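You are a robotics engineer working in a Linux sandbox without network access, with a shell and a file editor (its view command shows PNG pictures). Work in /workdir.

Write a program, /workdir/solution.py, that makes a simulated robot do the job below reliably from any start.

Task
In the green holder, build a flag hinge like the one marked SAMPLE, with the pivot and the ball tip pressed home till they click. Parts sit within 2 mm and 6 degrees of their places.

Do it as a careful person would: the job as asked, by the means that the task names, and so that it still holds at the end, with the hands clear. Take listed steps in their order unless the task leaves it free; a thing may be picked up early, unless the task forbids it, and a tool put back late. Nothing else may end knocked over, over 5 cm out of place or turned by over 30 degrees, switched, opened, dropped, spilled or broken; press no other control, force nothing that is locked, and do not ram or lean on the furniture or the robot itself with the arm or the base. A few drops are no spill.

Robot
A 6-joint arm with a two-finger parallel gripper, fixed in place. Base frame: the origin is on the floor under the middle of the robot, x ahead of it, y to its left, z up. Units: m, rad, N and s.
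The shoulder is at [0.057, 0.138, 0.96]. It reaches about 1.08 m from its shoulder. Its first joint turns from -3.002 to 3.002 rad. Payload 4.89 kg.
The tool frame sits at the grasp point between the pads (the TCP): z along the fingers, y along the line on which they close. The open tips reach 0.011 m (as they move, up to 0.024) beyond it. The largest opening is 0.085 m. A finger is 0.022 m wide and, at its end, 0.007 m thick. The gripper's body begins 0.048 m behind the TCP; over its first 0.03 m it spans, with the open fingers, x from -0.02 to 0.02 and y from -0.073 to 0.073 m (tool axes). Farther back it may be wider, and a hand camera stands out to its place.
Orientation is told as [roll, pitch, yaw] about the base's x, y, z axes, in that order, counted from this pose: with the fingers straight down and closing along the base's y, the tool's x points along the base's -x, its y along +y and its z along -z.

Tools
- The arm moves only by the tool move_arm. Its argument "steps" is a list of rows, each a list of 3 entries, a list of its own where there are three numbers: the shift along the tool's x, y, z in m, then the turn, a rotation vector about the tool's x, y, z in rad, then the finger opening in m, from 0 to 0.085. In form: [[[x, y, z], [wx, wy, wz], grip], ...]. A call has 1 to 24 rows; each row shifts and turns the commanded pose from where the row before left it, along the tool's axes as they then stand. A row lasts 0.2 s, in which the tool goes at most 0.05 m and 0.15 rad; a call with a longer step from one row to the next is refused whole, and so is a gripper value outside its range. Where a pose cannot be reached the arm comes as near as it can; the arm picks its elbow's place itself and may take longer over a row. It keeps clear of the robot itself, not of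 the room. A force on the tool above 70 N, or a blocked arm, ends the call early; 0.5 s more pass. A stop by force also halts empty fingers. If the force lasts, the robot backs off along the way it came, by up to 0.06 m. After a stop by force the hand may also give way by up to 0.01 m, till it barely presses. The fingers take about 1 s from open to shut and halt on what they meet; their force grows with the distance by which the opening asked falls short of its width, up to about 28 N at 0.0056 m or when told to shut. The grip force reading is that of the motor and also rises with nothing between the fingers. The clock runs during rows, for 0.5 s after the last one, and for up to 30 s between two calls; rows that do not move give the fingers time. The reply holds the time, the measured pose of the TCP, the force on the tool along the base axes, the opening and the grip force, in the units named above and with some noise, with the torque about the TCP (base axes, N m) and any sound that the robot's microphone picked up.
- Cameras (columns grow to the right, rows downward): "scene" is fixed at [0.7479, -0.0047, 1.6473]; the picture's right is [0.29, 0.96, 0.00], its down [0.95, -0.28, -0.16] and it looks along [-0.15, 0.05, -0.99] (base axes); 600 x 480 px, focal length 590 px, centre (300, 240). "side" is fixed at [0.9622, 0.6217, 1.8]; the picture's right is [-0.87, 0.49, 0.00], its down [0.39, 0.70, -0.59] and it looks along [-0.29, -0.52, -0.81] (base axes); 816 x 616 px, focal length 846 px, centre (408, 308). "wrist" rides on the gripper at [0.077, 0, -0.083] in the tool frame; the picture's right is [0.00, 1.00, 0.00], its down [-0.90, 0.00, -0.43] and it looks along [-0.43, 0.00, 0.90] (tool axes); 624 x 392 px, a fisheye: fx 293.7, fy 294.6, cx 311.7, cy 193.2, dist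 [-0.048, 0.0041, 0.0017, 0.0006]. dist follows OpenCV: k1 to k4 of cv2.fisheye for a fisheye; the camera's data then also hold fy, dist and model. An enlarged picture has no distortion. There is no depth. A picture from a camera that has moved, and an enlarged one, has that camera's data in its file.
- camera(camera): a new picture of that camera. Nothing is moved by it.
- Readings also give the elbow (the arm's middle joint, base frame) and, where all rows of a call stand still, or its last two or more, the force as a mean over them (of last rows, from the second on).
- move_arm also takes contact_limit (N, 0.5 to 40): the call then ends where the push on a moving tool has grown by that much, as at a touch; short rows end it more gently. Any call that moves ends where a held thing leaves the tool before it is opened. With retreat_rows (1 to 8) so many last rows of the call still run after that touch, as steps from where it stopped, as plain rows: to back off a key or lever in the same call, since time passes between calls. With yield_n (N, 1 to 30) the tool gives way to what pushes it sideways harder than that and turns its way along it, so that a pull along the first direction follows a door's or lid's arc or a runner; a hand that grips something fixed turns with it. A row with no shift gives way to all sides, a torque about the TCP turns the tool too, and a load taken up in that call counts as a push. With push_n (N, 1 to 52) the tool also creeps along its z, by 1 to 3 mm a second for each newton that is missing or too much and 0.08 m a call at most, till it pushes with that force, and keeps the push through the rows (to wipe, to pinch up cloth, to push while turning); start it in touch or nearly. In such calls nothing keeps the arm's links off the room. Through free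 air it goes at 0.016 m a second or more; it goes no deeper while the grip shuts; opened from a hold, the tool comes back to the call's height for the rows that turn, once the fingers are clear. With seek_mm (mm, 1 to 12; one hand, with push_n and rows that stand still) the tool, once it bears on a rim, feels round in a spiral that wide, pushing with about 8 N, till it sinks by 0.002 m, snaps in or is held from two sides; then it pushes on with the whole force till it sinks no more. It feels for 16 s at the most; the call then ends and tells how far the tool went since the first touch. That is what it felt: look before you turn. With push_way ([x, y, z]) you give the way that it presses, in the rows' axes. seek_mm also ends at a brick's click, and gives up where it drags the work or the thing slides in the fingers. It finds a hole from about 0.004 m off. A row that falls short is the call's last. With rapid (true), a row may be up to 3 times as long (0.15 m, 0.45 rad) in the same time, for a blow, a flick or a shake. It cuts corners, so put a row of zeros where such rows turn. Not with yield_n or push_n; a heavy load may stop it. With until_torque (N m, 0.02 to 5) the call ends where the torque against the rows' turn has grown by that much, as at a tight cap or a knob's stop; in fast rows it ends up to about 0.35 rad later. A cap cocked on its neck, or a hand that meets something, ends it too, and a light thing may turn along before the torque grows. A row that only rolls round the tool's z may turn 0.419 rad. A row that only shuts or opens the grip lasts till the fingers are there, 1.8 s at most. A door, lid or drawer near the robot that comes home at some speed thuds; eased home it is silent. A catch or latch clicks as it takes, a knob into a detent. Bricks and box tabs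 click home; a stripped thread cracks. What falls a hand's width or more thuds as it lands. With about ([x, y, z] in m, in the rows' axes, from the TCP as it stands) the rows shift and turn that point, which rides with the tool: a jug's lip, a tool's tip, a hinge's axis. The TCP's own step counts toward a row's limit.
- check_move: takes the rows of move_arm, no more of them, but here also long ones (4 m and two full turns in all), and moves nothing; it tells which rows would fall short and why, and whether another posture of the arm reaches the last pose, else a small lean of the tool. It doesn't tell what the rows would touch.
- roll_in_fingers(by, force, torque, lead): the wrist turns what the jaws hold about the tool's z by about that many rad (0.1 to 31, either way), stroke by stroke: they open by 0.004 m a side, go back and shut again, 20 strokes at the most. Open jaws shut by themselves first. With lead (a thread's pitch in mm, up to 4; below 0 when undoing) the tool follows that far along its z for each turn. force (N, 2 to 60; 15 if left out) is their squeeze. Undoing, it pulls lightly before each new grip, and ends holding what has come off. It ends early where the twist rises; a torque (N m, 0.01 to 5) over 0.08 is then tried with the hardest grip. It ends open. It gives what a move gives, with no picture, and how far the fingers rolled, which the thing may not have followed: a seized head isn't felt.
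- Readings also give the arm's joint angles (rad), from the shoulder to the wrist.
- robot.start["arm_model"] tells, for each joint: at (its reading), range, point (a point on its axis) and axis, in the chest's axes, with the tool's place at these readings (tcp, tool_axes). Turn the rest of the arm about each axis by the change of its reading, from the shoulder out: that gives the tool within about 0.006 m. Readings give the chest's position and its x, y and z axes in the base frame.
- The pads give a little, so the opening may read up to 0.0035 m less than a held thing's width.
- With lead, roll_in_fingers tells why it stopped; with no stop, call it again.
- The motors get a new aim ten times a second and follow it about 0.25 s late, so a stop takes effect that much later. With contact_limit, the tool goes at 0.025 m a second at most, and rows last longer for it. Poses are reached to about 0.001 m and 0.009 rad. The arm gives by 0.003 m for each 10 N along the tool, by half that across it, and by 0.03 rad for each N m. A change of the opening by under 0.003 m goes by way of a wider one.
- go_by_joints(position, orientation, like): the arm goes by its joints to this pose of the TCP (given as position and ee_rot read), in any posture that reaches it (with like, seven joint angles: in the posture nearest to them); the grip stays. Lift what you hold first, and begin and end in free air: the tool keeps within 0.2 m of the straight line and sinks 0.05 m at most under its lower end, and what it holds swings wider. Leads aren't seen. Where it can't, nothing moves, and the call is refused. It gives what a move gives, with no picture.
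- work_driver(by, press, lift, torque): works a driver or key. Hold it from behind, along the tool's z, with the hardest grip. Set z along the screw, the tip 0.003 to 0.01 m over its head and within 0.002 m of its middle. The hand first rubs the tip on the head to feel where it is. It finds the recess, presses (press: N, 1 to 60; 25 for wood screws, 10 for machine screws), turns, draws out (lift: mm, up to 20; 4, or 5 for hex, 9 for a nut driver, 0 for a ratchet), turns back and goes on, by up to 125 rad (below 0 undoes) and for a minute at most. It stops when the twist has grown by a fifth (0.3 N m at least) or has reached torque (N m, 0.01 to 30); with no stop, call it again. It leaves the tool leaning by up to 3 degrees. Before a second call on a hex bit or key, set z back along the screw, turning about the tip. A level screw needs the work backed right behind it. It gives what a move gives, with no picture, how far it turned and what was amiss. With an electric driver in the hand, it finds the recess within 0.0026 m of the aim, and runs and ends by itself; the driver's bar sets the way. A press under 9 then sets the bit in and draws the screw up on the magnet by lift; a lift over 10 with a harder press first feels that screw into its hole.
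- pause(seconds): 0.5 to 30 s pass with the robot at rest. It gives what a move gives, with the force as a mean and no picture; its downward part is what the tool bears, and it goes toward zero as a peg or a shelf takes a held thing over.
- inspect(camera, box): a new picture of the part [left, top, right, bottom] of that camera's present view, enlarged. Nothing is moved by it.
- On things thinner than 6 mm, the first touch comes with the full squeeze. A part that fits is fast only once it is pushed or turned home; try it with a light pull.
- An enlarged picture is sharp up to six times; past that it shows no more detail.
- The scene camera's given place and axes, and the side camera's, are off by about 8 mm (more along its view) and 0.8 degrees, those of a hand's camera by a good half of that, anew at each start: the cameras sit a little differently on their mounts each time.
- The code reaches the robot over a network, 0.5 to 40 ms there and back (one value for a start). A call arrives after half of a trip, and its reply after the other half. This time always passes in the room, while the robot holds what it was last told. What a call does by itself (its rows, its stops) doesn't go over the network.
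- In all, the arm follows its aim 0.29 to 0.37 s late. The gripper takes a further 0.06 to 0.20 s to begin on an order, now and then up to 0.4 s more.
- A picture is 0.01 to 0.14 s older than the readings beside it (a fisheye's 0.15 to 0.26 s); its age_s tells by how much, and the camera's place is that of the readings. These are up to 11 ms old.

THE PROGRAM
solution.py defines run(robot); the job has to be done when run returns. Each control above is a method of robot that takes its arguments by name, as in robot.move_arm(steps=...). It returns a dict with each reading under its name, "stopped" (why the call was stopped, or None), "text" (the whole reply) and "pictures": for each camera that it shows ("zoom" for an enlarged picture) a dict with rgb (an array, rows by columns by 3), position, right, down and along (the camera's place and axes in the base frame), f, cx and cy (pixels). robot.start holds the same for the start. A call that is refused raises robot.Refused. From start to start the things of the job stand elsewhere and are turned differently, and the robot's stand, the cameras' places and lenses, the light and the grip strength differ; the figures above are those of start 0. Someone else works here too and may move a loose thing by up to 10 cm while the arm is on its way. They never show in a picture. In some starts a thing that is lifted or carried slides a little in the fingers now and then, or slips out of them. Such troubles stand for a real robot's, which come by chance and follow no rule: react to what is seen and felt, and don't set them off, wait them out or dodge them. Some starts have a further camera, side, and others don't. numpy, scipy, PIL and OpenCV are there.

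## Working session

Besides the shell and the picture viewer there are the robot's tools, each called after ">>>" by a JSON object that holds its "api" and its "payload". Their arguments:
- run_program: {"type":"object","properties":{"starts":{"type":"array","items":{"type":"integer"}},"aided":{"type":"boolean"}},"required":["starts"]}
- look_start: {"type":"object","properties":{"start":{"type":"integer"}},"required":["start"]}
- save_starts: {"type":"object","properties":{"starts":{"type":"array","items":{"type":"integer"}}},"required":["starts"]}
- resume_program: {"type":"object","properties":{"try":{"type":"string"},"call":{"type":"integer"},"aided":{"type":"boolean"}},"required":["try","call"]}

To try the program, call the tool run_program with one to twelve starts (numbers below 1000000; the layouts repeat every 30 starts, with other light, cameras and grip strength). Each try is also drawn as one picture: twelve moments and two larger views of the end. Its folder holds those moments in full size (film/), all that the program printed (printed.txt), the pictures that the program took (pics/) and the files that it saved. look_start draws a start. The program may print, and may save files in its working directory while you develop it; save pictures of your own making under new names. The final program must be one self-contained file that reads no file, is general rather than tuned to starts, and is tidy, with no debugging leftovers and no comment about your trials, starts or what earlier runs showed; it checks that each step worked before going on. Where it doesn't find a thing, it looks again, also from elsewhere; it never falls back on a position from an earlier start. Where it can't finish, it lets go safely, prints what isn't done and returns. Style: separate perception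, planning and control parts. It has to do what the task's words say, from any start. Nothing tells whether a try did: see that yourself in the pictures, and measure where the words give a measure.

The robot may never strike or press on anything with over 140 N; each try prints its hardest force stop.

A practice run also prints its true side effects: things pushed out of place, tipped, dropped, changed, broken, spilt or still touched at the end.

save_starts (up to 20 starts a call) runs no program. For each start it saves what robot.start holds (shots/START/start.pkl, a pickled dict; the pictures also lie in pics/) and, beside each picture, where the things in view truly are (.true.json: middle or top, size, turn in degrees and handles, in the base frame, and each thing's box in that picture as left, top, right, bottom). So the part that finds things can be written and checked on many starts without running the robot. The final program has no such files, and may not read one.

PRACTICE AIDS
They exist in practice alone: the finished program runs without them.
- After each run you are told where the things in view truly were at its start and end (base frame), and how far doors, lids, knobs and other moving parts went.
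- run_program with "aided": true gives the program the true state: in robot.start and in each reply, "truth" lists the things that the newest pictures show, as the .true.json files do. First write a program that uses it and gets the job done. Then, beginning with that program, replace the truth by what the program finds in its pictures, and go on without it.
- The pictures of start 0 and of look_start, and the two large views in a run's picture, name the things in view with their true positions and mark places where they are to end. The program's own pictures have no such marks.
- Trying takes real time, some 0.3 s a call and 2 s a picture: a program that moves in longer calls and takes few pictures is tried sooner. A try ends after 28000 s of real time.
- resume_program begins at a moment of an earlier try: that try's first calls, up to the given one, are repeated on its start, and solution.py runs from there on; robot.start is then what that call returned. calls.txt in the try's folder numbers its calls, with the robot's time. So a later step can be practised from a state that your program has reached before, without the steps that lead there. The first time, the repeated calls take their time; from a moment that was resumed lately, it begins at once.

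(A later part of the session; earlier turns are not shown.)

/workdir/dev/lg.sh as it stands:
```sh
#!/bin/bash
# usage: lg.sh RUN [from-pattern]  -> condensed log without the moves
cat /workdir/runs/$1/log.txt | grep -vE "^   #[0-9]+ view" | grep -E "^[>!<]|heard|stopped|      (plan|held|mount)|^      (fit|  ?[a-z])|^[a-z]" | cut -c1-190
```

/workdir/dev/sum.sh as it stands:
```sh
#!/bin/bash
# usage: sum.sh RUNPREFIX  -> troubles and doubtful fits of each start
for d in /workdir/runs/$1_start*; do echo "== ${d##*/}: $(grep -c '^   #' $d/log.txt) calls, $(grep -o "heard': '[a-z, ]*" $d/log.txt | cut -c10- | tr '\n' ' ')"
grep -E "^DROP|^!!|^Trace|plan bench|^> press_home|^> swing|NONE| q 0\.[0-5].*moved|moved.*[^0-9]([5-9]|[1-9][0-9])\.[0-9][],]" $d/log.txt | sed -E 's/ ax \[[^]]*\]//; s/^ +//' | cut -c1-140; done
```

>>> {"api": "run_program", "payload": {"starts": [60,61,63,64,65,72,74,81,62,71]}}

```text
start 60: the program ran to its end; ended at 412 s after 213 calls; force stops 0; side effects: none; picture: runs/023_start60/film.png
truly, at the start (base frame, m): short hinge wing middle [0.706, -0.068, 0.773], turned 164.0 degrees; brass washer middle [0.702, 0.222, 0.771], turned -98.0 degrees; black ball race middle [0.696, 0.176, 0.774], turned -98.0 degrees; brass washer middle [0.689, 0.131, 0.771], turned -98.0 degrees; long hinge wing middle [0.743, 0.009, 0.772], turned 179.0 degrees; stepped pivot middle [0.749, 0.204, 0.812], turned -98.0 degrees; ball tip middle [0.749, 0.158, 0.775], turned 85.0 degrees; parts board middle [0.82, -0.105, 0.768], turned -90.0 degrees
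truly, at the end (base frame, m): short hinge wing middle [0.86, 0.066, 0.781], turned -90.0 degrees; brass washer middle [0.86, 0.085, 0.805], turned -104.0 degrees; black ball race middle [0.86, 0.085, 0.811], turned -106.0 degrees; brass washer middle [0.86, 0.085, 0.816], turned -98.0 degrees; long hinge wing middle [0.86, 0.119, 0.84], turned 90.0 degrees; stepped pivot middle [0.86, 0.085, 0.823], turned -106.0 degrees; ball tip middle [0.86, 0.085, 0.88], turned 72.0 degrees; parts board middle [0.718, 0.173, 0.772], turned -98.0 degrees; parts board middle [0.82, -0.105, 0.768], turned -90.0 degrees; raking hook middle [1.24, 0.229, 0.937], turned -87.0 degrees
truly, parts that move: press ram slides from 0 (shut) to 86 (open) mm: -0 at the start, -0 to -0 on the way, -0 at the end
The hinge is built.

start 61: the program ran to its end; ended at 420 s after 220 calls; force stops 0; side effects: none; picture: runs/023_start61/film.png
truly, at the start (base frame, m): short hinge wing middle [0.866, -0.048, 0.778], turned 12.0 degrees; brass washer middle [0.797, 0.2, 0.771], turned -123.0 degrees; black ball race middle [0.772, 0.162, 0.774], turned -123.0 degrees; brass washer middle [0.746, 0.123, 0.771], turned -123.0 degrees; long hinge wing middle [0.924, -0.278, 0.772], turned -166.0 degrees; stepped pivot middle [0.832, 0.164, 0.812], turned -123.0 degrees; ball tip middle [0.796, 0.11, 0.775], turned -123.0 degrees; parts board middle [0.79, 0.149, 0.772], turned -123.0 degrees; parts board middle [0.87, -0.155, 0.768], turned -90.0 degrees
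truly, at the end (base frame, m): short hinge wing middle [0.91, 0.016, 0.781], turned -90.0 degrees; brass washer middle [0.91, 0.035, 0.816], turned -134.0 degrees; black ball race middle [0.91, 0.034, 0.811], turned -124.0 degrees; brass washer middle [0.91, 0.035, 0.805], turned -134.0 degrees; long hinge wing middle [0.91, 0.069, 0.84], turned 90.0 degrees; stepped pivot middle [0.91, 0.035, 0.823], turned -133.0 degrees; ball tip middle [0.91, 0.035, 0.88], turned -134.0 degrees; parts board middle [0.79, 0.149, 0.772], turned -123.0 degrees; parts board middle [0.87, -0.155, 0.768], turned -90.0 degrees; raking hook middle [1.29, 0.179, 0.937], turned -87.0 degrees
truly, parts that move: press ram slides from 0 (shut) to 86 (open) mm: -0 at the start, -0 to -0 on the way, -0 at the end; hinge's free leaf turns from 178 (shut) to 0 (open) degrees: -0 at the start, -0 to -0 on the way, -0 at the end; hinge's free leaf turns from 178 (shut) to 0 (open) degrees: -0 at the start, -0 to -0 on the way, -0 at the end
The hinge is built.

start 63: the program ran to its end; ended at 2091 s after 737 calls; force stops 0; side effects: none; picture: runs/023_start63/film.png
truly, at the start (base frame, m): short hinge wing middle [0.653, -0.345, 0.773], turned 45.0 degrees; brass washer middle [0.695, 0.071, 0.771], turned -95.0 degrees; black ball race middle [0.691, 0.025, 0.774], turned -95.0 degrees; brass washer middle [0.686, -0.021, 0.771], turned -95.0 degrees; long hinge wing middle [0.694, -0.134, 0.772], turned -59.0 degrees; stepped pivot middle [0.742, 0.055, 0.812], turned -95.0 degrees; ball tip middle [0.735, 0.023, 0.775], turned 160.0 degrees
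truly, at the end (base frame, m): short hinge wing middle [0.81, -0.084, 0.781], turned -90.0 degrees; brass washer middle [0.81, -0.065, 0.805], turned -123.0 degrees; black ball race middle [0.81, -0.065, 0.811], turned -105.0 degrees; brass washer middle [0.81, -0.065, 0.816], turned -101.0 degrees; long hinge wing middle [0.811, -0.031, 0.84], turned 89.0 degrees; stepped pivot middle [0.81, -0.065, 0.823], turned -94.0 degrees; ball tip middle [0.81, -0.065, 0.88], turned 136.0 degrees; parts board middle [0.731, -0.038, 0.772], turned -104.0 degrees; parts board middle [0.77, -0.255, 0.768], turned -90.0 degrees; raking hook middle [1.19, 0.079, 0.937], turned -87.0 degrees
The hinge is built.

start 64: the program ran to its end; ended at 659 s after 308 calls; force stops 0; side effects: none; picture: runs/023_start64/film.png
truly, at the start (base frame, m): short hinge wing middle [0.638, -0.283, 0.757], turned 84.0 degrees; brass washer middle [0.78, 0.153, 0.771], turned -53.0 degrees; black ball race middle [0.808, 0.116, 0.774], turned -53.0 degrees; brass washer middle [0.835, 0.08, 0.771], turned -53.0 degrees; long hinge wing middle [0.839, -0.279, 0.772], turned 82.0 degrees; stepped pivot middle [0.826, 0.174, 0.812], turned -53.0 degrees; ball tip middle [0.865, 0.122, 0.775], turned -53.0 degrees
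truly, at the end (base frame, m): short hinge wing middle [0.81, -0.084, 0.781], turned -89.0 degrees; brass washer middle [0.81, -0.065, 0.816], turned -72.0 degrees; black ball race middle [0.81, -0.065, 0.811], turned -70.0 degrees; brass washer middle [0.81, -0.065, 0.805], turned -54.0 degrees; long hinge wing middle [0.81, -0.031, 0.84], turned 90.0 degrees; stepped pivot middle [0.81, -0.065, 0.823], turned -72.0 degrees; ball tip middle [0.81, -0.065, 0.88], turned -74.0 degrees; parts board middle [0.825, 0.13, 0.772], turned -53.0 degrees; parts board middle [0.715, -0.259, 0.768], turned -90.0 degrees; raking hook middle [1.19, 0.079, 0.937], turned -87.0 degrees
truly, parts that move: press ram slides from 0 (shut) to 86 (open) mm: -0 at the start, -0 to -0 on the way, -0 at the end
The hinge is built.

start 65: the program ran to its end; ended at 1065 s after 454 calls; force stops 0; side effects: none; picture: runs/023_start65/film.png
truly, at the start (base frame, m): short hinge wing middle [0.87, -0.114, 0.783], turned -76.0 degrees; brass washer middle [0.826, 0.278, 0.771], turned -79.0 degrees; black ball race middle [0.834, 0.232, 0.774], turned -79.0 degrees; brass washer middle [0.843, 0.187, 0.771], turned -79.0 degrees; long hinge wing middle [0.701, -0.151, 0.772], turned -154.0 degrees; stepped pivot middle [0.876, 0.276, 0.812], turned -79.0 degrees; ball tip middle [0.888, 0.212, 0.775], turned -79.0 degrees; parts board middle [0.856, 0.237, 0.772], turned -79.0 degrees; parts board middle [0.844, -0.125, 0.768], turned -102.0 degrees
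truly, at the end (base frame, m): short hinge wing middle [0.86, 0.016, 0.781], turned -91.0 degrees; brass washer middle [0.86, 0.034, 0.805], turned -107.0 degrees; black ball race middle [0.86, 0.035, 0.811], turned -90.0 degrees; brass washer middle [0.861, 0.035, 0.816], turned -105.0 degrees; long hinge wing middle [0.86, 0.069, 0.84], turned 90.0 degrees; stepped pivot middle [0.86, 0.035, 0.823], turned -134.0 degrees; ball tip middle [0.86, 0.035, 0.88], turned -94.0 degrees; parts board middle [0.844, -0.126, 0.768], turned -102.0 degrees; parts board middle [0.856, 0.237, 0.772], turned -79.0 degrees; raking hook middle [1.24, 0.179, 0.937], turned -87.0 degrees
truly, parts that move: press ram slides from 0 (shut) to 86 (open) mm: -0 at the start, -0 to -0 on the way, -0 at the end
The hinge is built.

start 72: the program ran to its end; ended at 463 s after 243 calls; force stops 0; side effects: none; picture: runs/023_start72/film.png
truly, at the start (base frame, m): short hinge wing middle [0.773, 0.441, 0.777], turned 23.0 degrees; brass washer middle [0.579, 0.602, 0.771], turned -32.0 degrees; black ball race middle [0.617, 0.577, 0.774], turned -32.0 degrees; brass washer middle [0.656, 0.552, 0.771], turned -32.0 degrees; long hinge wing middle [0.876, 0.218, 0.772], turned 45.0 degrees; stepped pivot middle [0.614, 0.637, 0.812], turned -32.0 degrees; ball tip middle [0.669, 0.602, 0.775], turned -32.0 degrees; parts board middle [0.795, 0.293, 0.768], turned -45.0 degrees
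truly, at the end (base frame, m): short hinge wing middle [0.703, 0.442, 0.781], turned -45.0 degrees; brass washer middle [0.69, 0.456, 0.816], turned -30.0 degrees; black ball race middle [0.69, 0.456, 0.811], turned -30.0 degrees; brass washer middle [0.69, 0.456, 0.805], turned -60.0 degrees; long hinge wing middle [0.665, 0.48, 0.84], turned 135.0 degrees; stepped pivot middle [0.689, 0.456, 0.823], turned -45.0 degrees; ball tip middle [0.689, 0.456, 0.88], turned -48.0 degrees; parts board middle [0.629, 0.596, 0.772], turned -32.0 degrees; parts board middle [0.795, 0.293, 0.768], turned -45.0 degrees; raking hook middle [0.856, 0.827, 0.937], turned -42.0 degrees
truly, parts that move: hinge's free leaf turns from 178 (shut) to 0 (open) degrees: -0 at the start, -0 to -0 on the way, -0 at the end
The hinge is built.

start 74: the program ran to its end; ended at 439 s after 221 calls; force stops 0; side effects: none; picture: runs/023_start74/film.png
truly, at the start (base frame, m): short hinge wing middle [0.856, -0.356, 0.779], turned 44.0 degrees; brass washer middle [0.862, 0.129, 0.771], turned -100.0 degrees; black ball race middle [0.854, 0.084, 0.774], turned -100.0 degrees; brass washer middle [0.846, 0.039, 0.771], turned -100.0 degrees; long hinge wing middle [0.81, -0.118, 0.772], turned -164.0 degrees; stepped pivot middle [0.909, 0.11, 0.812], turned -100.0 degrees; ball tip middle [0.897, 0.046, 0.775], turned -100.0 degrees
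truly, at the end (base frame, m): short hinge wing middle [0.91, -0.084, 0.781], turned -90.0 degrees; brass washer middle [0.91, -0.065, 0.816], turned -119.0 degrees; black ball race middle [0.91, -0.065, 0.811], turned -105.0 degrees; brass washer middle [0.91, -0.065, 0.805], turned -104.0 degrees; long hinge wing middle [0.91, -0.031, 0.84], turned 90.0 degrees; stepped pivot middle [0.91, -0.065, 0.823], turned -109.0 degrees; ball tip middle [0.91, -0.065, 0.88], turned -101.0 degrees; parts board middle [0.876, 0.08, 0.772], turned -100.0 degrees; parts board middle [0.878, -0.279, 0.768], turned -113.0 degrees; raking hook middle [1.29, 0.079, 0.937], turned -87.0 degrees
truly, parts that move: press ram slides from 0 (shut) to 86 (open) mm: -0 at the start, -0 to -0 on the way, -0 at the end; hinge's free leaf turns from 178 (shut) to 0 (open) degrees: -0 at the start, -0 to -0 on the way, -0 at the end
The hinge is built.

start 81: the program ran to its end; ended at 686 s after 334 calls; force stops 0; side effects: none; picture: runs/023_start81/film.png
truly, at the start (base frame, m): short hinge wing middle [0.817, -0.028, 0.763], turned -175.0 degrees; brass washer middle [0.854, 0.297, 0.771], turned -66.0 degrees; black ball race middle [0.873, 0.255, 0.774], turned -66.0 degrees; brass washer middle [0.892, 0.213, 0.771], turned -66.0 degrees; long hinge wing middle [0.715, 0.019, 0.772], turned 36.0 degrees; stepped pivot middle [0.903, 0.307, 0.812], turned -66.0 degrees; ball tip middle [0.93, 0.248, 0.775], turned -66.0 degrees
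truly, at the end (base frame, m): short hinge wing middle [0.86, 0.066, 0.781], turned -91.0 degrees; brass washer middle [0.86, 0.085, 0.816], turned -73.0 degrees; black ball race middle [0.86, 0.085, 0.811], turned -73.0 degrees; brass washer middle [0.86, 0.085, 0.805], turned -69.0 degrees; long hinge wing middle [0.861, 0.119, 0.84], turned 89.0 degrees; stepped pivot middle [0.86, 0.085, 0.823], turned -78.0 degrees; ball tip middle [0.86, 0.085, 0.88], turned -74.0 degrees; parts board middle [0.893, 0.264, 0.772], turned -66.0 degrees; parts board middle [0.82, -0.105, 0.768], turned -90.0 degrees; raking hook middle [1.24, 0.229, 0.937], turned -87.0 degrees
truly, parts that move: press ram slides from 0 (shut) to 86 (open) mm: -0 at the start, -0 to -0 on the way, -0 at the end
The hinge is built.

start 62: the program ran to its end; ended at 624 s after 301 calls; force stops 0; side effects: none; picture: runs/023_start62/film.png
truly, at the start (base frame, m): short hinge wing middle [0.654, -0.136, 0.757], turned 91.0 degrees; brass washer middle [0.752, 0.095, 0.771], turned -126.0 degrees; black ball race middle [0.725, 0.058, 0.774], turned -126.0 degrees; brass washer middle [0.698, 0.02, 0.771], turned -126.0 degrees; long hinge wing middle [0.783, -0.31, 0.772], turned 45.0 degrees; stepped pivot middle [0.785, 0.057, 0.812], turned -126.0 degrees; ball tip middle [0.747, 0.004, 0.775], turned -126.0 degrees
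truly, at the end (base frame, m): short hinge wing middle [0.86, -0.034, 0.781], turned -90.0 degrees; brass washer middle [0.86, -0.015, 0.816], turned -63.0 degrees; black ball race middle [0.86, -0.015, 0.811], turned -134.0 degrees; brass washer middle [0.86, -0.015, 0.805], turned -75.0 degrees; long hinge wing middle [0.86, 0.019, 0.84], turned 90.0 degrees; stepped pivot middle [0.86, -0.015, 0.823], turned -136.0 degrees; ball tip middle [0.86, -0.015, 0.88], turned -119.0 degrees; parts board middle [0.742, 0.045, 0.772], turned -126.0 degrees; parts board middle [0.736, -0.165, 0.768], turned -114.0 degrees; raking hook middle [1.24, 0.129, 0.937], turned -87.0 degrees
truly, parts that move: press ram slides from 0 (shut) to 86 (open) mm: -0 at the start, -0 to -0 on the way, -0 at the end; hinge's free leaf turns from 178 (shut) to 0 (open) degrees: -0 at the start, -0 to -0 on the way, -0 at the end
The hinge is built.

start 71: the program ran to its end; ended at 495 s after 243 calls; force stops 0; side effects: none; picture: runs/023_start71/film.png
truly, at the start (base frame, m): short hinge wing middle [0.708, -0.184, 0.773], turned -18.0 degrees; brass washer middle [0.755, 0.162, 0.771], turned -99.0 degrees; black ball race middle [0.748, 0.117, 0.774], turned -99.0 degrees; brass washer middle [0.741, 0.072, 0.771], turned -99.0 degrees; long hinge wing middle [0.794, -0.103, 0.756], turned 103.0 degrees; stepped pivot middle [0.802, 0.144, 0.812], turned -99.0 degrees; ball tip middle [0.781, 0.117, 0.775], turned -96.0 degrees; parts board middle [0.82, -0.255, 0.768], turned -90.0 degrees; parts board middle [0.769, 0.114, 0.772], turned -99.0 degrees
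truly, at the end (base frame, m): short hinge wing middle [0.86, -0.084, 0.781], turned -90.0 degrees; brass washer middle [0.86, -0.065, 0.816], turned -117.0 degrees; black ball race middle [0.86, -0.065, 0.811], turned -109.0 degrees; brass washer middle [0.86, -0.065, 0.805], turned -109.0 degrees; long hinge wing middle [0.861, -0.031, 0.84], turned 89.0 degrees; stepped pivot middle [0.86, -0.065, 0.823], turned -121.0 degrees; ball tip middle [0.86, -0.065, 0.88], turned -105.0 degrees; parts board middle [0.77, 0.114, 0.772], turned -99.0 degrees; parts board middle [0.82, -0.255, 0.768], turned -90.0 degrees; raking hook middle [1.24, 0.079, 0.937], turned -87.0 degrees
The hinge is built.
```

```bash
cd /workdir; dev/sum.sh 023
```

```text
== 023_start60: 213 calls, snap snap 
find_again [25]  washer [701.1, 223.2, 763.9] yaw -94.7 q 0.77 moved [-1.2, 1.6, -5.0] 6deg
== 023_start61: 220 calls, snap snap 
find_again [25]  washer [748.0, 122.0, 765.4] yaw -106.9 q 0.84 moved [1.7, -1.1, -5.8] 2deg
== 023_start62: 301 calls, snap snap 
plan bench cost 1.78 snug True tool z [-0.25, 0.42, -0.87] y [0.02, -0.9, -0.43] 9.5s
find_again [13]  short wing [676.8, -154.5, 760.0] yaw 90.3 q 0.81 moved [45.4, 0.3, -3.5] 179deg
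find_again [14]  short wing [677.1, -154.5, 760.7] yaw 90.4 q 0.83 moved [45.6, 0.3, -2.8] 180deg
plan bench cost 2.67 snug True tool z [0.34, 0.32, -0.88] y [-0.01, 0.94, 0.34] 6.0s
find_again [29]  washer [751.5, 96.9, 766.2] yaw -110.7 q 0.88 moved [-0.4, 2.3, -5.5] 2deg
!! the arm was stopped on its way: stopped in row 9: the held thing left the tool; the commanded pose is now the measured one
find_over [32, 33] NONE washer [860.3, -14.9, 801.3] yaw -89.7 q 0.60 moved [0.2, 0.3, -3.7] 1deg
== 023_start63: 737 calls, snap snap 
!! the arm was stopped on its way: stopped in row 10: the held thing left the tool; the commanded pose is now the measured one
find_over [22, 23] NONE pivot [804.3, -66.5, 767.2] yaw -89.1 q 0.23 moved [-5.6, -1.2, -2.5] 14deg
find_again [29, 30, 31] NONE pivot [756.7, -113.7, 758.7] yaw 172.7 q 0.35 moved [-0.0, 0.1, -0.1] 0deg
find_again [40, 41, 42]  pivot [568.1, -66.5, 747.0] yaw 0.1 q 0.51 moved [-0.2, -1.2, 1.2] 7deg
!! there is no way to take hold of the pivot
find_over [43, 44] NONE pivot [804.9, -66.7, 765.8] yaw -89.0 q 0.24 moved [-5.0, -1.4, -3.9] 14deg
find_again [61, 62, 63] NONE pivot [568.8, -35.8, 741.8] yaw -0.5 q 0.42 moved [0.0, -0.5, 0.1] 3deg
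find_again [72, 73, 74]  pivot [567.4, -60.6, 748.8] yaw 0.2 q 0.53 moved [0.3, -1.3, -0.9] 7deg
plan bench cost 1.84 snug True tool z [-0.0, -0.25, -0.97] y [1.0, -0.0, -0.0] 8.6s
find_again [75] NONE pivot [567.5, -79.9, 746.6] yaw -0.4 q 0.34 moved [0.1, -19.3, -2.2] 3deg
!! the pivot is not where it was
find_over [76, 77] NONE pivot [808.8, -63.0, 777.3] yaw -88.2 q 0.23 moved [-1.1, 2.3, 7.6] 21deg
find_again [94, 95, 96] NONE pivot [567.5, 464.6, 770.2] yaw -0.1 q 0.39 moved [-0.1, -8.3, -0.1] 0deg
find_again [97, 98, 99]  pivot [566.9, 102.5, 750.1] yaw 0.0 q 0.50 moved [-0.3, -0.2, 1.2] 2deg
plan bench cost 0.91 snug True tool z [0.0, -0.25, -0.97] y [1.0, -0.0, -0.0] 3.9s
find_again [100] NONE pivot [563.9, 79.3, 749.1] yaw 0.1 q 0.36 moved [-3.0, -23.1, -1.0] 2deg
!! the pivot is not where it was
find_over [101, 102] NONE pivot [808.9, -63.3, 776.6] yaw -88.3 q 0.24 moved [-1.0, 2.0, 6.9] 21deg
find_again [119, 120, 121] NONE pivot [565.2, 365.5, 751.3] yaw -180.0 q 0.39 moved [0.1, -0.5, -0.1] 0deg
find_again [122, 123, 124]  pivot [567.8, -82.2, 748.1] yaw 0.1 q 0.54 moved [0.4, -20.5, -1.0] 12deg
plan bench cost 1.78 snug True tool z [-0.0, 0.25, -0.97] y [-1.0, 0.0, -0.0] 5.0s
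find_again [125] NONE pivot [567.0, -74.9, 743.6] yaw -0.5 q 0.38 moved [-0.8, 7.3, -4.5] 4deg
!! the pivot is not where it was
find_over [126, 127] NONE pivot [807.9, -63.0, 779.3] yaw -88.4 q 0.22 moved [-2.0, 2.3, 9.7] 21deg
find_again [144, 145, 146] NONE pivot [567.6, 472.7, 769.2] yaw -0.1 q 0.39 moved [-0.1, -0.2, -0.0] 0deg
find_again [147, 148, 149]  pivot [564.6, 27.7, 754.6] yaw 0.4 q 0.52 moved [-0.9, 16.1, 1.9] 1deg
find_again [150] NONE pivot [567.1, 28.5, 752.8] yaw 0.5 q 0.35 moved [2.5, 0.7, -1.8] 3deg
!! the pivot is not where it was
find_over [151, 152] NONE pivot [809.2, -65.7, 776.6] yaw -89.0 q 0.24 moved [-0.7, -0.4, 6.9] 21deg
find_again [172, 173, 174] NONE pivot [567.1, 462.2, 770.0] yaw -0.0 q 0.39 moved [0.2, -9.4, -0.5] 1deg
find_again [180, 181, 182] NONE pivot [567.8, 444.3, 769.1] yaw -0.8 q 0.39 moved [0.2, -22.1, -0.8] 1deg
!! the pivot was not found
find_over [186, 187] NONE pivot [809.7, -72.5, 772.8] yaw -90.0 q 0.24 moved [-0.1, -7.2, 3.2] 20deg
find_again [204, 205, 206] NONE pivot [569.8, -50.4, 739.2] yaw -0.6 q 0.40 moved [0.7, 10.2, -3.3] 8deg
find_again [207, 208, 209] NONE pivot [565.1, 13.8, 752.4] yaw 179.4 q 0.40 moved [2.4, 15.3, -5.5] 8deg
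find_again [215, 216, 217]  pivot [568.0, -56.4, 747.7] yaw 0.1 q 0.50 moved [-0.1, -1.7, 1.0] 3deg
plan bench cost 2.03 snug True tool z [0.0, 0.25, -0.97] y [1.0, -0.0, -0.0] 7.9s
find_again [218] NONE pivot [567.6, -70.0, 747.5] yaw -0.3 q 0.36 moved [-0.5, -13.6, -0.2] 1deg
!! the pivot is not where it was
find_over [219, 220] NONE pivot [817.4, -62.1, 776.8] yaw -89.4 q 0.25 moved [7.5, 3.3, 7.1] 23deg
find_again [237, 238, 239]  pivot [565.1, 368.3, 746.0] yaw -180.0 q 0.49 moved [0.0, 0.9, -0.3] 7deg
!! there is no way to take hold of the pivot
find_over [240, 241] NONE pivot [809.2, -65.8, 743.8] yaw -89.0 q 0.25 moved [-0.7, -0.5, -25.9] 13deg
find_again [258]  ball race [709.8, -32.1, 775.1] yaw -105.0 q 0.82 moved [-0.9, 0.2, 5.5] 0deg
find_again [264]  washer [722.6, 10.3, 764.7] yaw -116.4 q 0.76 moved [0.6, -1.7, -5.0] 2deg
== 023_start64: 308 calls, snap snap 
plan bench cost 2.29 snug True tool z [0.38, 0.28, -0.88] y [0.09, 0.93, 0.34] 2.9s
plan bench cost 2.67 snug True tool z [0.37, 0.24, -0.9] y [0.1, 0.95, 0.3] 3.8s
!! the arm was stopped on its way: stopped in row 9: the held thing left the tool; the commanded pose is now the measured one
find_over [20, 21] NONE short wing [813.4, -62.8, 761.3] yaw -89.3 q 0.24 moved [3.5, 2.3, 3.2] 22deg
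!! the arm was stopped on its way: stopped in row 12: the held thing left the tool; the commanded pose is now the measured one
find_over [30, 31] NONE short wing [814.1, -64.6, 762.0] yaw -91.4 q 0.25 moved [4.2, 0.5, 3.9] 25deg
== 023_start65: 454 calls, snap snap 
find_again [13]  short wing [865.6, -97.7, 755.3] yaw -75.6 q 0.86 moved [0.5, -3.2, -5.8] 1deg
!! the arm was stopped on its way: stopped in row 12: the held thing left the tool; the commanded pose is now the measured one
find_over [16, 17] NONE short wing [862.5, 37.1, 764.8] yaw -89.4 q 0.29 moved [2.5, 2.3, 6.3] 22deg
plan bench cost 1.78 snug True tool z [0.59, 0.2, -0.78] y [-0.8, 0.3, -0.52] 7.0s
plan bench cost 2.00 snug True tool z [0.47, 0.23, -0.85] y [-0.86, 0.33, -0.39] 7.4s
!! the arm was stopped on its way: stopped in row 14: the held thing left the tool; the commanded pose is now the measured one
find_over [30, 31] NONE short wing [862.9, 36.3, 764.8] yaw -89.7 q 0.28 moved [2.9, 1.6, 6.4] 23deg
plan bench cost 2.00 snug True tool z [0.47, 0.04, -0.88] y [-0.69, 0.63, -0.34] 2.6s
plan bench cost 2.67 snug True tool z [0.49, 0.14, -0.86] y [-0.71, 0.64, -0.3] 1.9s
!! the arm was stopped on its way: stopped in row 7: the held thing left the tool; the commanded pose is now the measured one
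find_over [40, 41] NONE short wing [864.7, 33.1, 760.3] yaw -90.7 q 0.27 moved [4.7, -1.6, 1.8] 22deg
plan bench cost 2.00 snug True tool z [0.52, 0.14, -0.84] y [-0.71, 0.61, -0.34] 2.6s
plan bench cost 2.67 snug True tool z [0.49, 0.16, -0.86] y [-0.72, 0.62, -0.3] 2.7s
find_held [60]  pivot [875.3, 50.4, 860.0] yaw -90.1 q 0.46 moved [14.7, 14.8, 23.8] 0deg
find_held [61]  pivot [857.1, 30.7, 848.9] yaw -90.0 q 0.70 moved [-2.2, -2.7, 13.3] 10deg
!! there is no way to set the pivot down
find_over [62, 63] NONE pivot [872.3, 14.2, 764.8] yaw -93.5 q 0.25 moved [12.3, -20.5, -5.7] 24deg
find_again [73, 74]  pivot [772.7, 89.4, 755.0] yaw -45.4 q 0.48 moved [0.0, 0.1, -0.0] 0deg
!! the fingers missed the pivot
find_over [75, 76] NONE pivot [873.0, 13.4, 764.1] yaw -93.5 q 0.29 moved [13.0, -21.3, -6.4] 24deg
== 023_start71: 243 calls, snap snap 
find_again [25]  washer [741.9, 70.4, 765.5] yaw -84.8 q 0.83 moved [1.1, -0.8, -5.1] 1deg
plan bench cost 2.29 snug True tool z [-0.31, 0.31, -0.9] y [0.22, -0.89, -0.39] 3.9s
plan bench cost 2.67 snug True tool z [-0.32, 0.27, -0.91] y [0.21, -0.91, -0.34] 2.5s
== 023_start72: 243 calls, snap snap 
== 023_start74: 221 calls, snap snap 
find_again [13]  short wing [844.1, -361.7, 751.9] yaw 43.6 q 0.79 moved [-2.4, 6.2, 0.1] 9deg
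== 023_start81: 334 calls, snap snap 
plan bench cost 2.00 snug True tool z [-0.32, 0.18, -0.93] y [-0.94, 0.06, 0.33] 6.3s
plan bench cost 2.67 snug True tool z [-0.28, 0.07, -0.96] y [-0.96, 0.03, 0.28] 8.2s
!! the arm was stopped on its way: stopped in row 7: the held thing left the tool; the commanded pose is now the measured one
find_over [20, 21] NONE short wing [863.8, 86.3, 764.9] yaw -90.9 q 0.27 moved [3.3, 1.5, 6.5] 24deg
find_again [45]  washer [854.5, 298.1, 767.4] yaw -50.2 q 0.81 moved [0.3, 1.5, -5.0] 1deg
!! the arm was stopped on its way: stopped in row 7: the held thing left the tool; the commanded pose is now the measured one
find_over [72, 73] NONE ball tip [860.8, 84.9, 863.2] yaw -92.9 q 0.27 moved [0.3, -0.0, -2.2] 3deg
```

View /workdir/runs/023_start63/film.png

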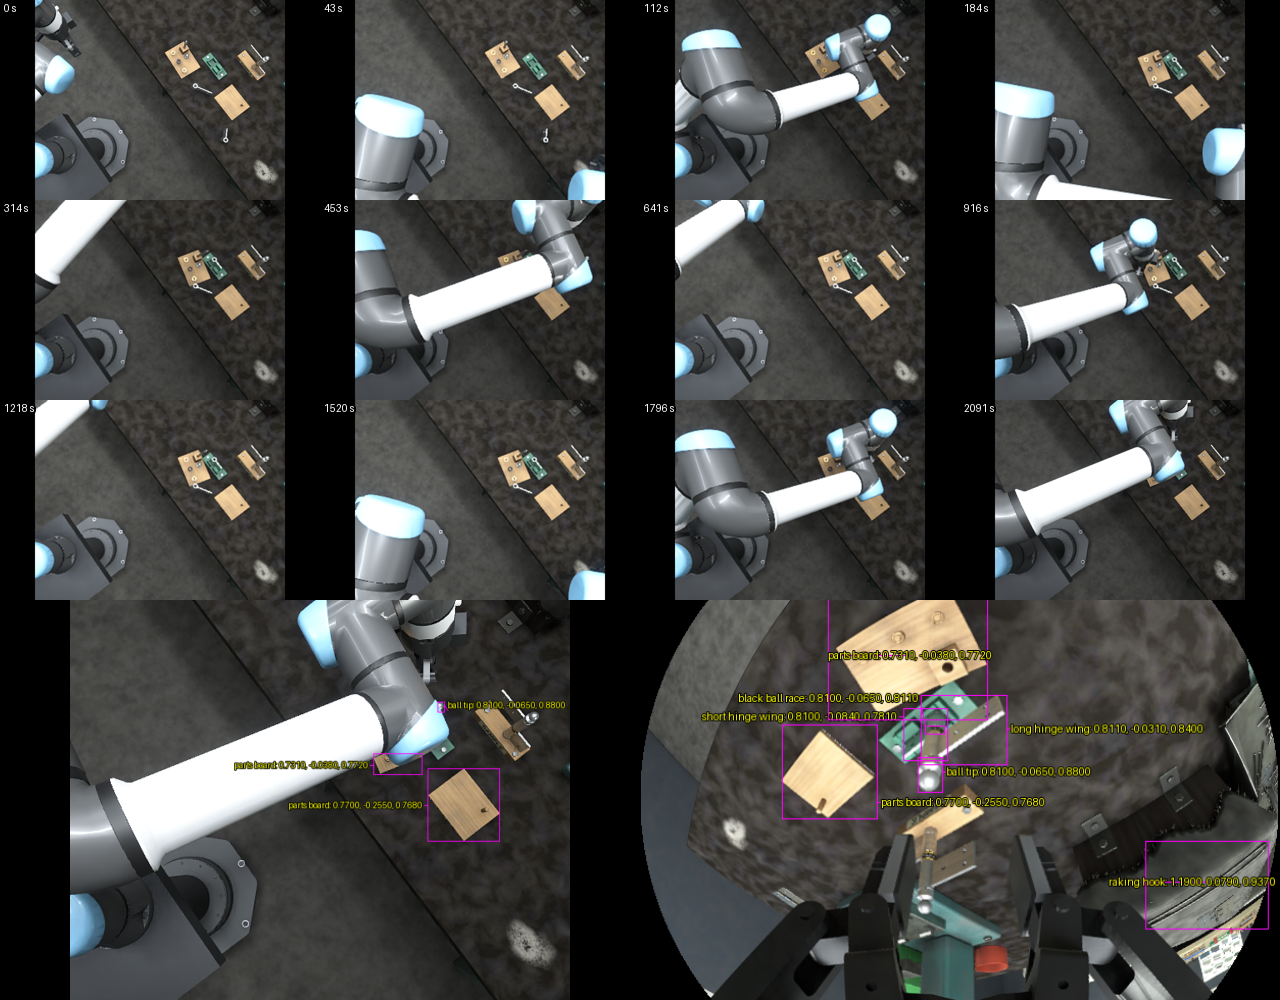

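```bash
cd /workdir; dev/lg.sh 023_start63 | sed -n 1,140p; cat dev/v.py; cat /tmp/p1.py
```

```text
> take_bearings
> clear_hand
> find_holder
> calibrate holder [807.5, -63.8, 760.4] ax [0.001, 0.002, 1.0] yaw -90.2 q 0.74
      mount [-2.81 -0.4   3.38] [-0.29  0.23 -0.27] holder [809.9, -65.4, 757.7] ax [0.0, 0.003, 1.0] yaw -89.9 q 0.74
< calibrate 4s
> take_stock
> search
       holder [809.9, -65.4, 757.7] ax [0.0, 0.003, 1.0] yaw -89.9 q 0.74
       sample [936.2, -189.6, 747.1] ax [-0.009, -0.005, 1.0] yaw -89.9 q 0.69
       parts board [713.0, 22.7, 749.1] ax [-0.001, -0.001, 1.0] yaw -95.0 q 0.90
       peg board [794.7, -290.3, 749.6] ax [0.001, -0.0, 1.0] yaw -89.9 q 0.95
       long wing [676.7, -103.6, 750.1] ax [0.026, -0.05, 0.998] yaw -59.1 q 0.84
       short wing [639.9, -358.7, 750.2] ax [-0.006, 0.003, 1.0] yaw 44.6 q 0.78
       pivot [743.1, 55.1, 760.5] ax [-0.007, 0.001, 1.0] yaw -95.0 q 0.83
       ball race [691.0, 24.7, 770.2] ax [0.0, -0.0, 1.0] yaw -95.0 q 0.93
       washer [695.0, 70.3, 770.1] ax [-0.0, -0.0, 1.0] yaw -100.5 q 0.96
       washer [686.9, -21.3, 769.9] ax [-0.0, 0.0, 1.0] yaw -106.8 q 0.93
       ball tip [735.0, 22.6, 760.3] ax [-0.0, 0.001, 1.0] yaw -95.0 q 0.77
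< search 23s
< take_stock 23s
< take_bearings 30s
> add_next
> approach short wing [639.9, -358.7, 750.2] ax [-0.006, 0.003, 1.0] yaw 44.6 q 0.78
      plan goal cost 0.00 snug False tool z [0.01, -0.0, -1.0] y [-0.7, 0.71, -0.01] 0.5s
> stand_off short wing [639.9, -358.7, 750.2] ax [-0.006, 0.003, 1.0] yaw 44.6 q 0.78
> check_surroundings
> stand_off short wing [639.8, -358.1, 747.3] ax [0.002, 0.002, 1.0] yaw 44.7 q 0.78
< approach 6s
> pick_up short wing [639.7, -358.4, 748.7] ax [-0.001, -0.002, 1.0] yaw 44.7 q 0.78
> set_down
> line_up
> measure_held
> release short wing [809.9, -65.4, 757.7] ax [0.0, 0.003, 1.0] yaw -89.9 q 0.00
> review
> count_in short wing [809.9, -65.4, 757.7] ax [0.0, 0.003, 1.0] yaw -89.9 q 0.00
< add_next 9s
> add_next
> approach pivot [743.1, 55.1, 760.5] ax [-0.007, 0.001, 1.0] yaw -95.0 q 0.83
      plan goal cost 0.00 snug False tool z [0.01, -0.0, -1.0] y [-0.82, 0.57, -0.01] 0.3s
> stand_off pivot [743.1, 55.1, 760.5] ax [-0.007, 0.001, 1.0] yaw -95.0 q 0.83
> check_surroundings
> stand_off pivot [743.2, 56.4, 758.3] ax [-0.005, -0.009, 1.0] yaw -95.0 q 0.83
< approach 4s
> pick_up pivot [743.6, 56.9, 760.3] ax [-0.012, -0.02, 1.0] yaw -97.9 q 0.83
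> set_down
> line_up
   #70 t156.9 [13]  p[806.1, -58.3, 922.7] F[0.51, -0.41, 1.7] w0.0002 g27.0 stopped in row 10: the held thing left the tool; the commanded pose is now the measured one {'stopped in row 10':
!! the arm was stopped on its way: stopped in row 10: the held thing left the tool; the commanded pose is now the measured one
Mishap: the arm was stopped on its way: stopped in row 10: the held thing left the tool; the commanded pose is now the measured one.
> take_bearings
> clear_hand
> review
< review 6s
> take_stock
> search
> look_closer pivot [783.4, -38.9, 759.7] ax [0.0, 0.0, 1.0] yaw 0.0 q 0.35
< look_closer 12s
> look_closer pivot [690.8, 23.9, 754.7] ax [-0.255, -0.967, 0.0] yaw -14.8 q 0.35
< look_closer 8s
       holder [809.9, -65.4, 757.7] ax [0.0, 0.003, 1.0] yaw -89.9 q 0.74
       sample [936.2, -189.6, 747.1] ax [-0.009, -0.005, 1.0] yaw -89.9 q 0.69
       parts board [731.1, -37.1, 749.1] ax [-0.0, -0.0, 1.0] yaw -105.0 q 0.91
       peg board [794.8, -290.6, 749.4] ax [0.0, -0.0, 1.0] yaw -89.9 q 0.94
       long wing [676.2, -105.2, 750.3] ax [0.028, -0.052, 0.998] yaw -58.2 q 0.83
       ball race [710.7, -32.6, 769.6] ax [0.002, -0.001, 1.0] yaw -105.1 q 0.87
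       washer [722.0, 11.7, 770.2] ax [-0.0, -0.0, 1.0] yaw -117.5 q 0.98
       washer [698.5, -76.9, 769.9] ax [-0.0, -0.001, 1.0] yaw -116.8 q 0.94
       ball tip [753.5, -41.5, 760.0] ax [0.001, -0.0, 1.0] yaw -105.0 q 0.73
       short wing [809.9, -65.4, 757.7] ax [0.0, 0.003, 1.0] yaw -89.9 q 0.00
< search 45s
> search
> look_closer pivot [569.4, -54.4, 754.7] ax [0.0, -1.0, 0.0] yaw 0.0 q 0.40
< look_closer 11s
       holder [809.9, -65.4, 757.7] ax [0.0, 0.003, 1.0] yaw -89.9 q 0.74
       sample [936.2, -189.6, 747.1] ax [-0.009, -0.005, 1.0] yaw -89.9 q 0.69
       parts board [731.1, -37.1, 749.1] ax [-0.0, -0.0, 1.0] yaw -105.0 q 0.91
       peg board [794.8, -290.6, 749.4] ax [0.0, -0.0, 1.0] yaw -89.9 q 0.94
       long wing [676.2, -105.2, 750.3] ax [0.028, -0.052, 0.998] yaw -58.2 q 0.83
       ball race [710.7, -32.6, 769.6] ax [0.002, -0.001, 1.0] yaw -105.1 q 0.87
       washer [722.0, 11.7, 770.2] ax [-0.0, -0.0, 1.0] yaw -117.5 q 0.98
       washer [698.5, -76.9, 769.9] ax [-0.0, -0.001, 1.0] yaw -116.8 q 0.94
       ball tip [753.5, -41.5, 760.0] ax [0.001, -0.0, 1.0] yaw -105.0 q 0.73
       pivot [568.1, -66.5, 747.0] ax [0.002, -1.0, -0.002] yaw 0.1 q 0.51
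       short wing [809.9, -65.4, 757.7] ax [0.0, 0.003, 1.0] yaw -89.9 q 0.00
< search 22s
< take_stock 69s
< take_bearings 74s
> add_next
> approach pivot [568.1, -66.5, 747.0] ax [0.002, -1.0, -0.002] yaw 0.1 q 0.51
!! there is no way to take hold of the pivot
> take_bearings
> clear_hand
> review
< review 6s
> take_stock
> search
> look_closer pivot [696.8, 9.9, 764.7] ax [-0.255, -0.967, 0.0] yaw -14.8 q 0.39
< look_closer 7s
> look_closer pivot [688.8, 17.9, 764.7] ax [-0.255, -0.967, 0.0] yaw -14.8 q 0.34
< look_closer 7s
       holder [809.9, -65.4, 757.7] ax [0.0, 0.003, 1.0] yaw -89.9 q 0.74
       sample [936.2, -189.6, 747.1] ax [-0.009, -0.005, 1.0] yaw -89.9 q 0.69
       parts board [731.0, -37.0, 748.8] ax [-0.0, -0.001, 1.0] yaw -105.0 q 0.92
       peg board [794.6, -290.5, 749.6] ax [0.001, -0.001, 1.0] yaw -89.9 q 0.95
       long wing [676.2, -105.2, 749.9] ax [0.025, -0.052, 0.998] yaw -58.2 q 0.85
       ball race [710.7, -32.5, 768.9] ax [0.001, -0.0, 1.0] yaw -105.1 q 0.87
       washer [721.9, 11.8, 770.3] ax [-0.001, -0.0, 1.0] yaw -116.9 q 0.98
       washer [698.5, -76.9, 769.3] ax [-0.0, -0.001, 1.0] yaw -116.0 q 0.93
       ball tip [753.6, -41.5, 759.3] ax [0.0, 0.0, 1.0] yaw -105.0 q 0.76
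       short wing [809.9, -65.4, 757.7] ax [0.0, 0.003, 1.0] yaw -89.9 q 0.00
< search 33s
> search
> look_closer pivot [569.4, -54.4, 754.7] ax [0.0, -1.0, 0.0] yaw 0.0 q 0.43
< look_closer 10s
> look_closer pivot [780.8, -16.1, 764.7] ax [-0.255, -0.967, 0.0] yaw -14.8 q 0.42
< look_closer 9s
       holder [809.9, -65.4, 757.7] ax [0.0, 0.003, 1.0] yaw -89.9 q 0.74
       sample [936.2, -189.6, 747.1] ax [-0.009, -0.005, 1.0] yaw -89.9 q 0.69
       parts board [731.0, -37.0, 748.8] ax [-0.0, -0.001, 1.0] yaw -105.0 q 0.92
       peg board [794.6, -290.5, 749.6] ax [0.001, -0.001, 1.0] yaw -89.9 q 0.95
       long wing [676.2, -105.2, 749.9] ax [0.025, -0.052, 0.998] yaw -58.2 q 0.85
       ball race [710.7, -32.5, 768.9] ax [0.001, -0.0, 1.0] yaw -105.1 q 0.87
       washer [721.9, 11.8, 770.3] ax [-0.001, -0.0, 1.0] yaw -116.9 q 0.98
       washer [698.5, -76.9, 769.3] ax [-0.0, -0.001, 1.0] yaw -116.0 q 0.93
       ball tip [753.6, -41.5, 759.3] ax [0.0, 0.0, 1.0] yaw -105.0 q 0.76
       short wing [809.9, -65.4, 757.7] ax [0.0, 0.003, 1.0] yaw -89.9 q 0.00
< search 33s
> search
> look_closer pivot [569.4, -54.4, 754.7] ax [0.0, -1.0, 0.0] yaw 0.0 q 0.43
< look_closer 13s
       holder [809.9, -65.4, 757.7] ax [0.0, 0.003, 1.0] yaw -89.9 q 0.74
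       sample [936.2, -189.6, 747.1] ax [-0.009, -0.005, 1.0] yaw -89.9 q 0.69
       parts board [731.0, -37.0, 748.8] ax [-0.0, -0.001, 1.0] yaw -105.0 q 0.92
       peg board [794.6, -290.5, 749.6] ax [0.001, -0.001, 1.0] yaw -89.9 q 0.95
       long wing [676.2, -105.2, 749.9] ax [0.025, -0.052, 0.998] yaw -58.2 q 0.85
       ball race [710.7, -32.5, 768.9] ax [0.001, -0.0, 1.0] yaw -105.1 q 0.87
       washer [721.9, 11.8, 770.3] ax [-0.001, -0.0, 1.0] yaw -116.9 q 0.98
       washer [698.5, -76.9, 769.3] ax [-0.0, -0.001, 1.0] yaw -116.0 q 0.93
       ball tip [753.6, -41.5, 759.3] ax [0.0, 0.0, 1.0] yaw -105.0 q 0.76
# usage: v.py RUNDIR [view indices...]  -> pics/a.png with the fitted outlines
import sys,pickle,cv2,numpy as np,glob
d=glob.glob('/workdir/runs/'+sys.argv[1])[0]; D=pickle.load(open(d+'/views.pkl','rb'))
idx=[int(a) for a in sys.argv[2:]] or range(len(D['views'])); ims=[]
for i in idx:
    im=cv2.imdecode(D['views'][i]['jpg'],1)[...,::-1].copy(); last={}
    for j,name,p,px in D['fits']:
        if j==i: last[name]=px
    for k,px in enumerate(last.values()):
        for u in px: cv2.circle(im,tuple(np.round(u*16).astype(int).tolist()),16,[(0,0,255),(255,0,255),(0,255,255)][k%3],-1,cv2.LINE_AA,4)
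    cv2.putText(im,str(i),(8,40),0,1.3,(0,255,0),3); ims.append(im)
c=min(len(ims),2 if len(ims)==4 else 3 if len(ims)<=9 else 4 if len(ims)<=16 else 6)
while len(ims)%c: ims.append(ims[0]*0)
M=np.vstack([np.hstack(ims[i:i+c]) for i in range(0,len(ims),c)]); s=min(1,1400/M.shape[1])
cv2.imwrite('/workdir/pics/a.png',cv2.resize(M,None,fx=s,fy=s,interpolation=cv2.INTER_AREA))
import sys; sys.path.insert(0,'/workdir/dev')
exec(open('/workdir/dev/lib.py').read())
SH={s.name:s for s in (SHORT,LONG,WASHER,RACE,PIVOT,TIP,HOLDER,PARTS_BOARD,PEG_BOARD,SAMPLE)}
def scene(run,k=-1):
    L=open(f'/workdir/runs/{run}/log.txt').read().split('\n'); blocks=[]; cur=[]
    for l in L:
        m=re.match(r'^       ([a-z ]+) (\[.*?\]) ax (\[.*?\]) yaw (\S+) q',l)
        if m:
            z=unit(eval(m[3])); h=level(np.radians(float(m[4]))); x=np.cross(np.cross(EZ,h),z); x*=np.sign(x@h)
            cur.append(Body(SH[m[1]],pose(frame(z,x),np.array(eval(m[2]))*MM)))
        elif cur: blocks.append(cur); cur=[]
    return blocks[k]
if __name__=='__main__':
  for run,shape in (('018_start13',LONG),('018_start10',TIP)):
    B=scene(run); V,F=views_of(run); part=[b for b in B if b.shape is shape][0]
    ks=[k for k in F if k[1]==shape.name]; print(run,show(part)); 
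    if shape is LONG: part.pose=F[max(ks)]
    print(part.pose)
    holder=B[0]; room=Room(holder.at[2]-0.008,[b for b in B if b is not part])
    leans = (0.25, 0.35, 0.45) if part.shape in WINGS else (0.6, 0.72, 0.84)
    g1=list(side_pinches(room, part, leans, [CORNER_HEIGHT[part.shape]]))
    length = part.shape.skin[:, 2].max() / MM
    g2=list(side_pinches(room, part, (0, -0.3, 0.3), length * np.array([0.5, 0.3, 0.7])))
    g3=list(clasps(part)) if shape in WINGS else []
    for g in (g1,g2,g3):
        print(len(g),sum(reachable(part.pose@x.tool) for x in g),sum(np.isfinite(ease(room,part.pose@x.tool,x.opening,-0.06*(part.pose@x.tool)[:3,2],part.skin()[:,2].min()+MM)) for x in g))
    i=max(ks)[0]; sheet([draw(V[j],[part]) for j in (i-2,i-1,i)],3,name=f'/workdir/pics/{shape.name[:4]}.png',scale=.7)
```

```bash
cd /workdir; python dev/v.py 023_start63 22 23 26 29 30 31; cp pics/a.png pics/b.png; dev/lg.sh 023_start63 | grep -n -A32 "find_over \[240" | cut -c1-150 ; grep -n -A30 "find_over \[240" runs/023_start63/log.txt | grep -vE "   #" | cut -c1-150; grep -n "pivot" runs/023_start63/log.txt | tail -30 | cut -c1-160
```

```text
1038:      find_over [240, 241] NONE pivot [809.2, -65.8, 743.8] ax [-0.216, -0.065, 0.974] yaw -89.0 q 0.25 moved [-0.7, -0.5, -25.9] 13deg
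1039-< review 7s
1040-> take_stock
1051-> search
1052-> look_closer pivot [782.8, -12.1, 764.7] ax [-0.255, -0.967, 0.0] yaw -14.8 q 0.41
1059-< look_closer 8s
1060-> look_closer pivot [778.8, -26.1, 764.7] ax [-0.255, -0.967, 0.0] yaw -14.8 q 0.40
1067-< look_closer 9s
1068-       holder [809.9, -65.4, 757.7] ax [0.0, 0.003, 1.0] yaw -89.9 q 0.74
925:       pivot [568.0, -56.4, 747.7] ax [0.002, -1.0, 0.0] yaw 0.1 q 0.50
931:> approach pivot [568.0, -56.4, 747.7] ax [0.002, -1.0, 0.0] yaw 0.1 q 0.50
933:> stand_off pivot [568.0, -56.4, 747.7] ax [0.002, -1.0, 0.0] yaw 0.1 q 0.50
937:      find_again [218] NONE pivot [567.6, -70.0, 747.5] ax [-0.006, -1.0, 0.007] yaw -0.3 q 0.36 moved [-0.5, -13.6, -0.2] 1deg
938:!! the pivot is not where it was
939:Mishap: the pivot is not where it was.
949:      find_over [219, 220] NONE pivot [817.4, -62.1, 776.8] ax [-0.385, -0.078, 0.919] yaw -89.4 q 0.25 moved [7.5, 3.3, 7.1] 23deg
963:> look_closer pivot [696.8, 9.9, 764.7] ax [-0.255, -0.967, 0.0] yaw -14.8 q 0.38
971:> look_closer pivot [690.8, 21.9, 754.7] ax [-0.255, -0.967, 0.0] yaw -14.8 q 0.36
1001:> look_closer pivot [569.4, 469.6, 764.7] ax [0.0, -1.0, 0.0] yaw 0.0 q 0.43
1009:      find_again [237, 238, 239]  pivot [565.1, 368.3, 746.0] ax [-0.001, 1.0, 0.001] yaw -180.0 q 0.49 moved [0.0, 0.9, -0.3] 7deg
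1020:       pivot [565.1, 368.3, 746.0] ax [-0.001, 1.0, 0.001] yaw -180.0 q 0.49
1026:> approach pivot [565.1, 368.3, 746.0] ax [-0.001, 1.0, 0.001] yaw -180.0 q 0.49
1027:!! there is no way to take hold of the pivot
1028:Mishap: there is no way to take hold of the pivot.
1038:      find_over [240, 241] NONE pivot [809.2, -65.8, 743.8] ax [-0.216, -0.065, 0.974] yaw -89.0 q 0.25 moved [-0.7, -0.5, -25.9] 13deg
1052:> look_closer pivot [782.8, -12.1, 764.7] ax [-0.255, -0.967, 0.0] yaw -14.8 q 0.41
1060:> look_closer pivot [778.8, -26.1, 764.7] ax [-0.255, -0.967, 0.0] yaw -14.8 q 0.40
1099:       pivot [766.0, -9.8, 760.1] ax [-0.005, 0.002, 1.0] yaw -105.0 q 0.51
1105:> approach pivot [766.0, -9.8, 760.1] ax [-0.005, 0.002, 1.0] yaw -105.0 q 0.51
1107:> stand_off pivot [766.0, -9.8, 760.1] ax [-0.005, 0.002, 1.0] yaw -105.0 q 0.51
1116:      find_again [258]  pivot [765.4, -9.7, 757.9] ax [0.005, -0.001, 1.0] yaw -105.0 q 0.77 moved [-0.6, 0.2, -2.2] 1deg
1118:      find_again [259]  pivot [765.9, -9.9, 758.4] ax [-0.001, 0.0, 1.0] yaw -105.0 q 0.86 moved [-0.1, -0.1, -1.7] 0deg
1119:> stand_off pivot [765.9, -9.9, 758.4] ax [-0.001, 0.0, 1.0] yaw -105.0 q 0.51
1122:      find_again [259, 260]  pivot [766.1, -10.0, 758.9] ax [-0.005, -0.0, 1.0] yaw -105.0 q 0.85 moved [0.2, -0.1, 0.5] 0deg
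1124:> pick_up pivot [766.1, -10.0, 758.9] ax [-0.005, -0.0, 1.0] yaw -105.0 q 0.51
1140:      find_held [261]  pivot [810.1, -64.0, 836.7] ax [-0.004, -0.002, 1.0] yaw -105.0 q 0.84 moved [-0.7, 0.4, 1.1] 0deg
1148:> release pivot [809.9, -65.3, 769.7] ax [0.0, 0.003, 1.0] yaw -104.9 q 0.00
1156:      find_over [262, 263]  pivot [809.3, -65.2, 769.8] ax [0.002, -0.001, 1.0] yaw -90.0 q 0.67 moved [-0.5, 0.1, 0.1] 0deg
1157:> count_in pivot [809.9, -65.3, 769.7] ax [0.0, 0.003, 1.0] yaw -89.9 q 0.00
```

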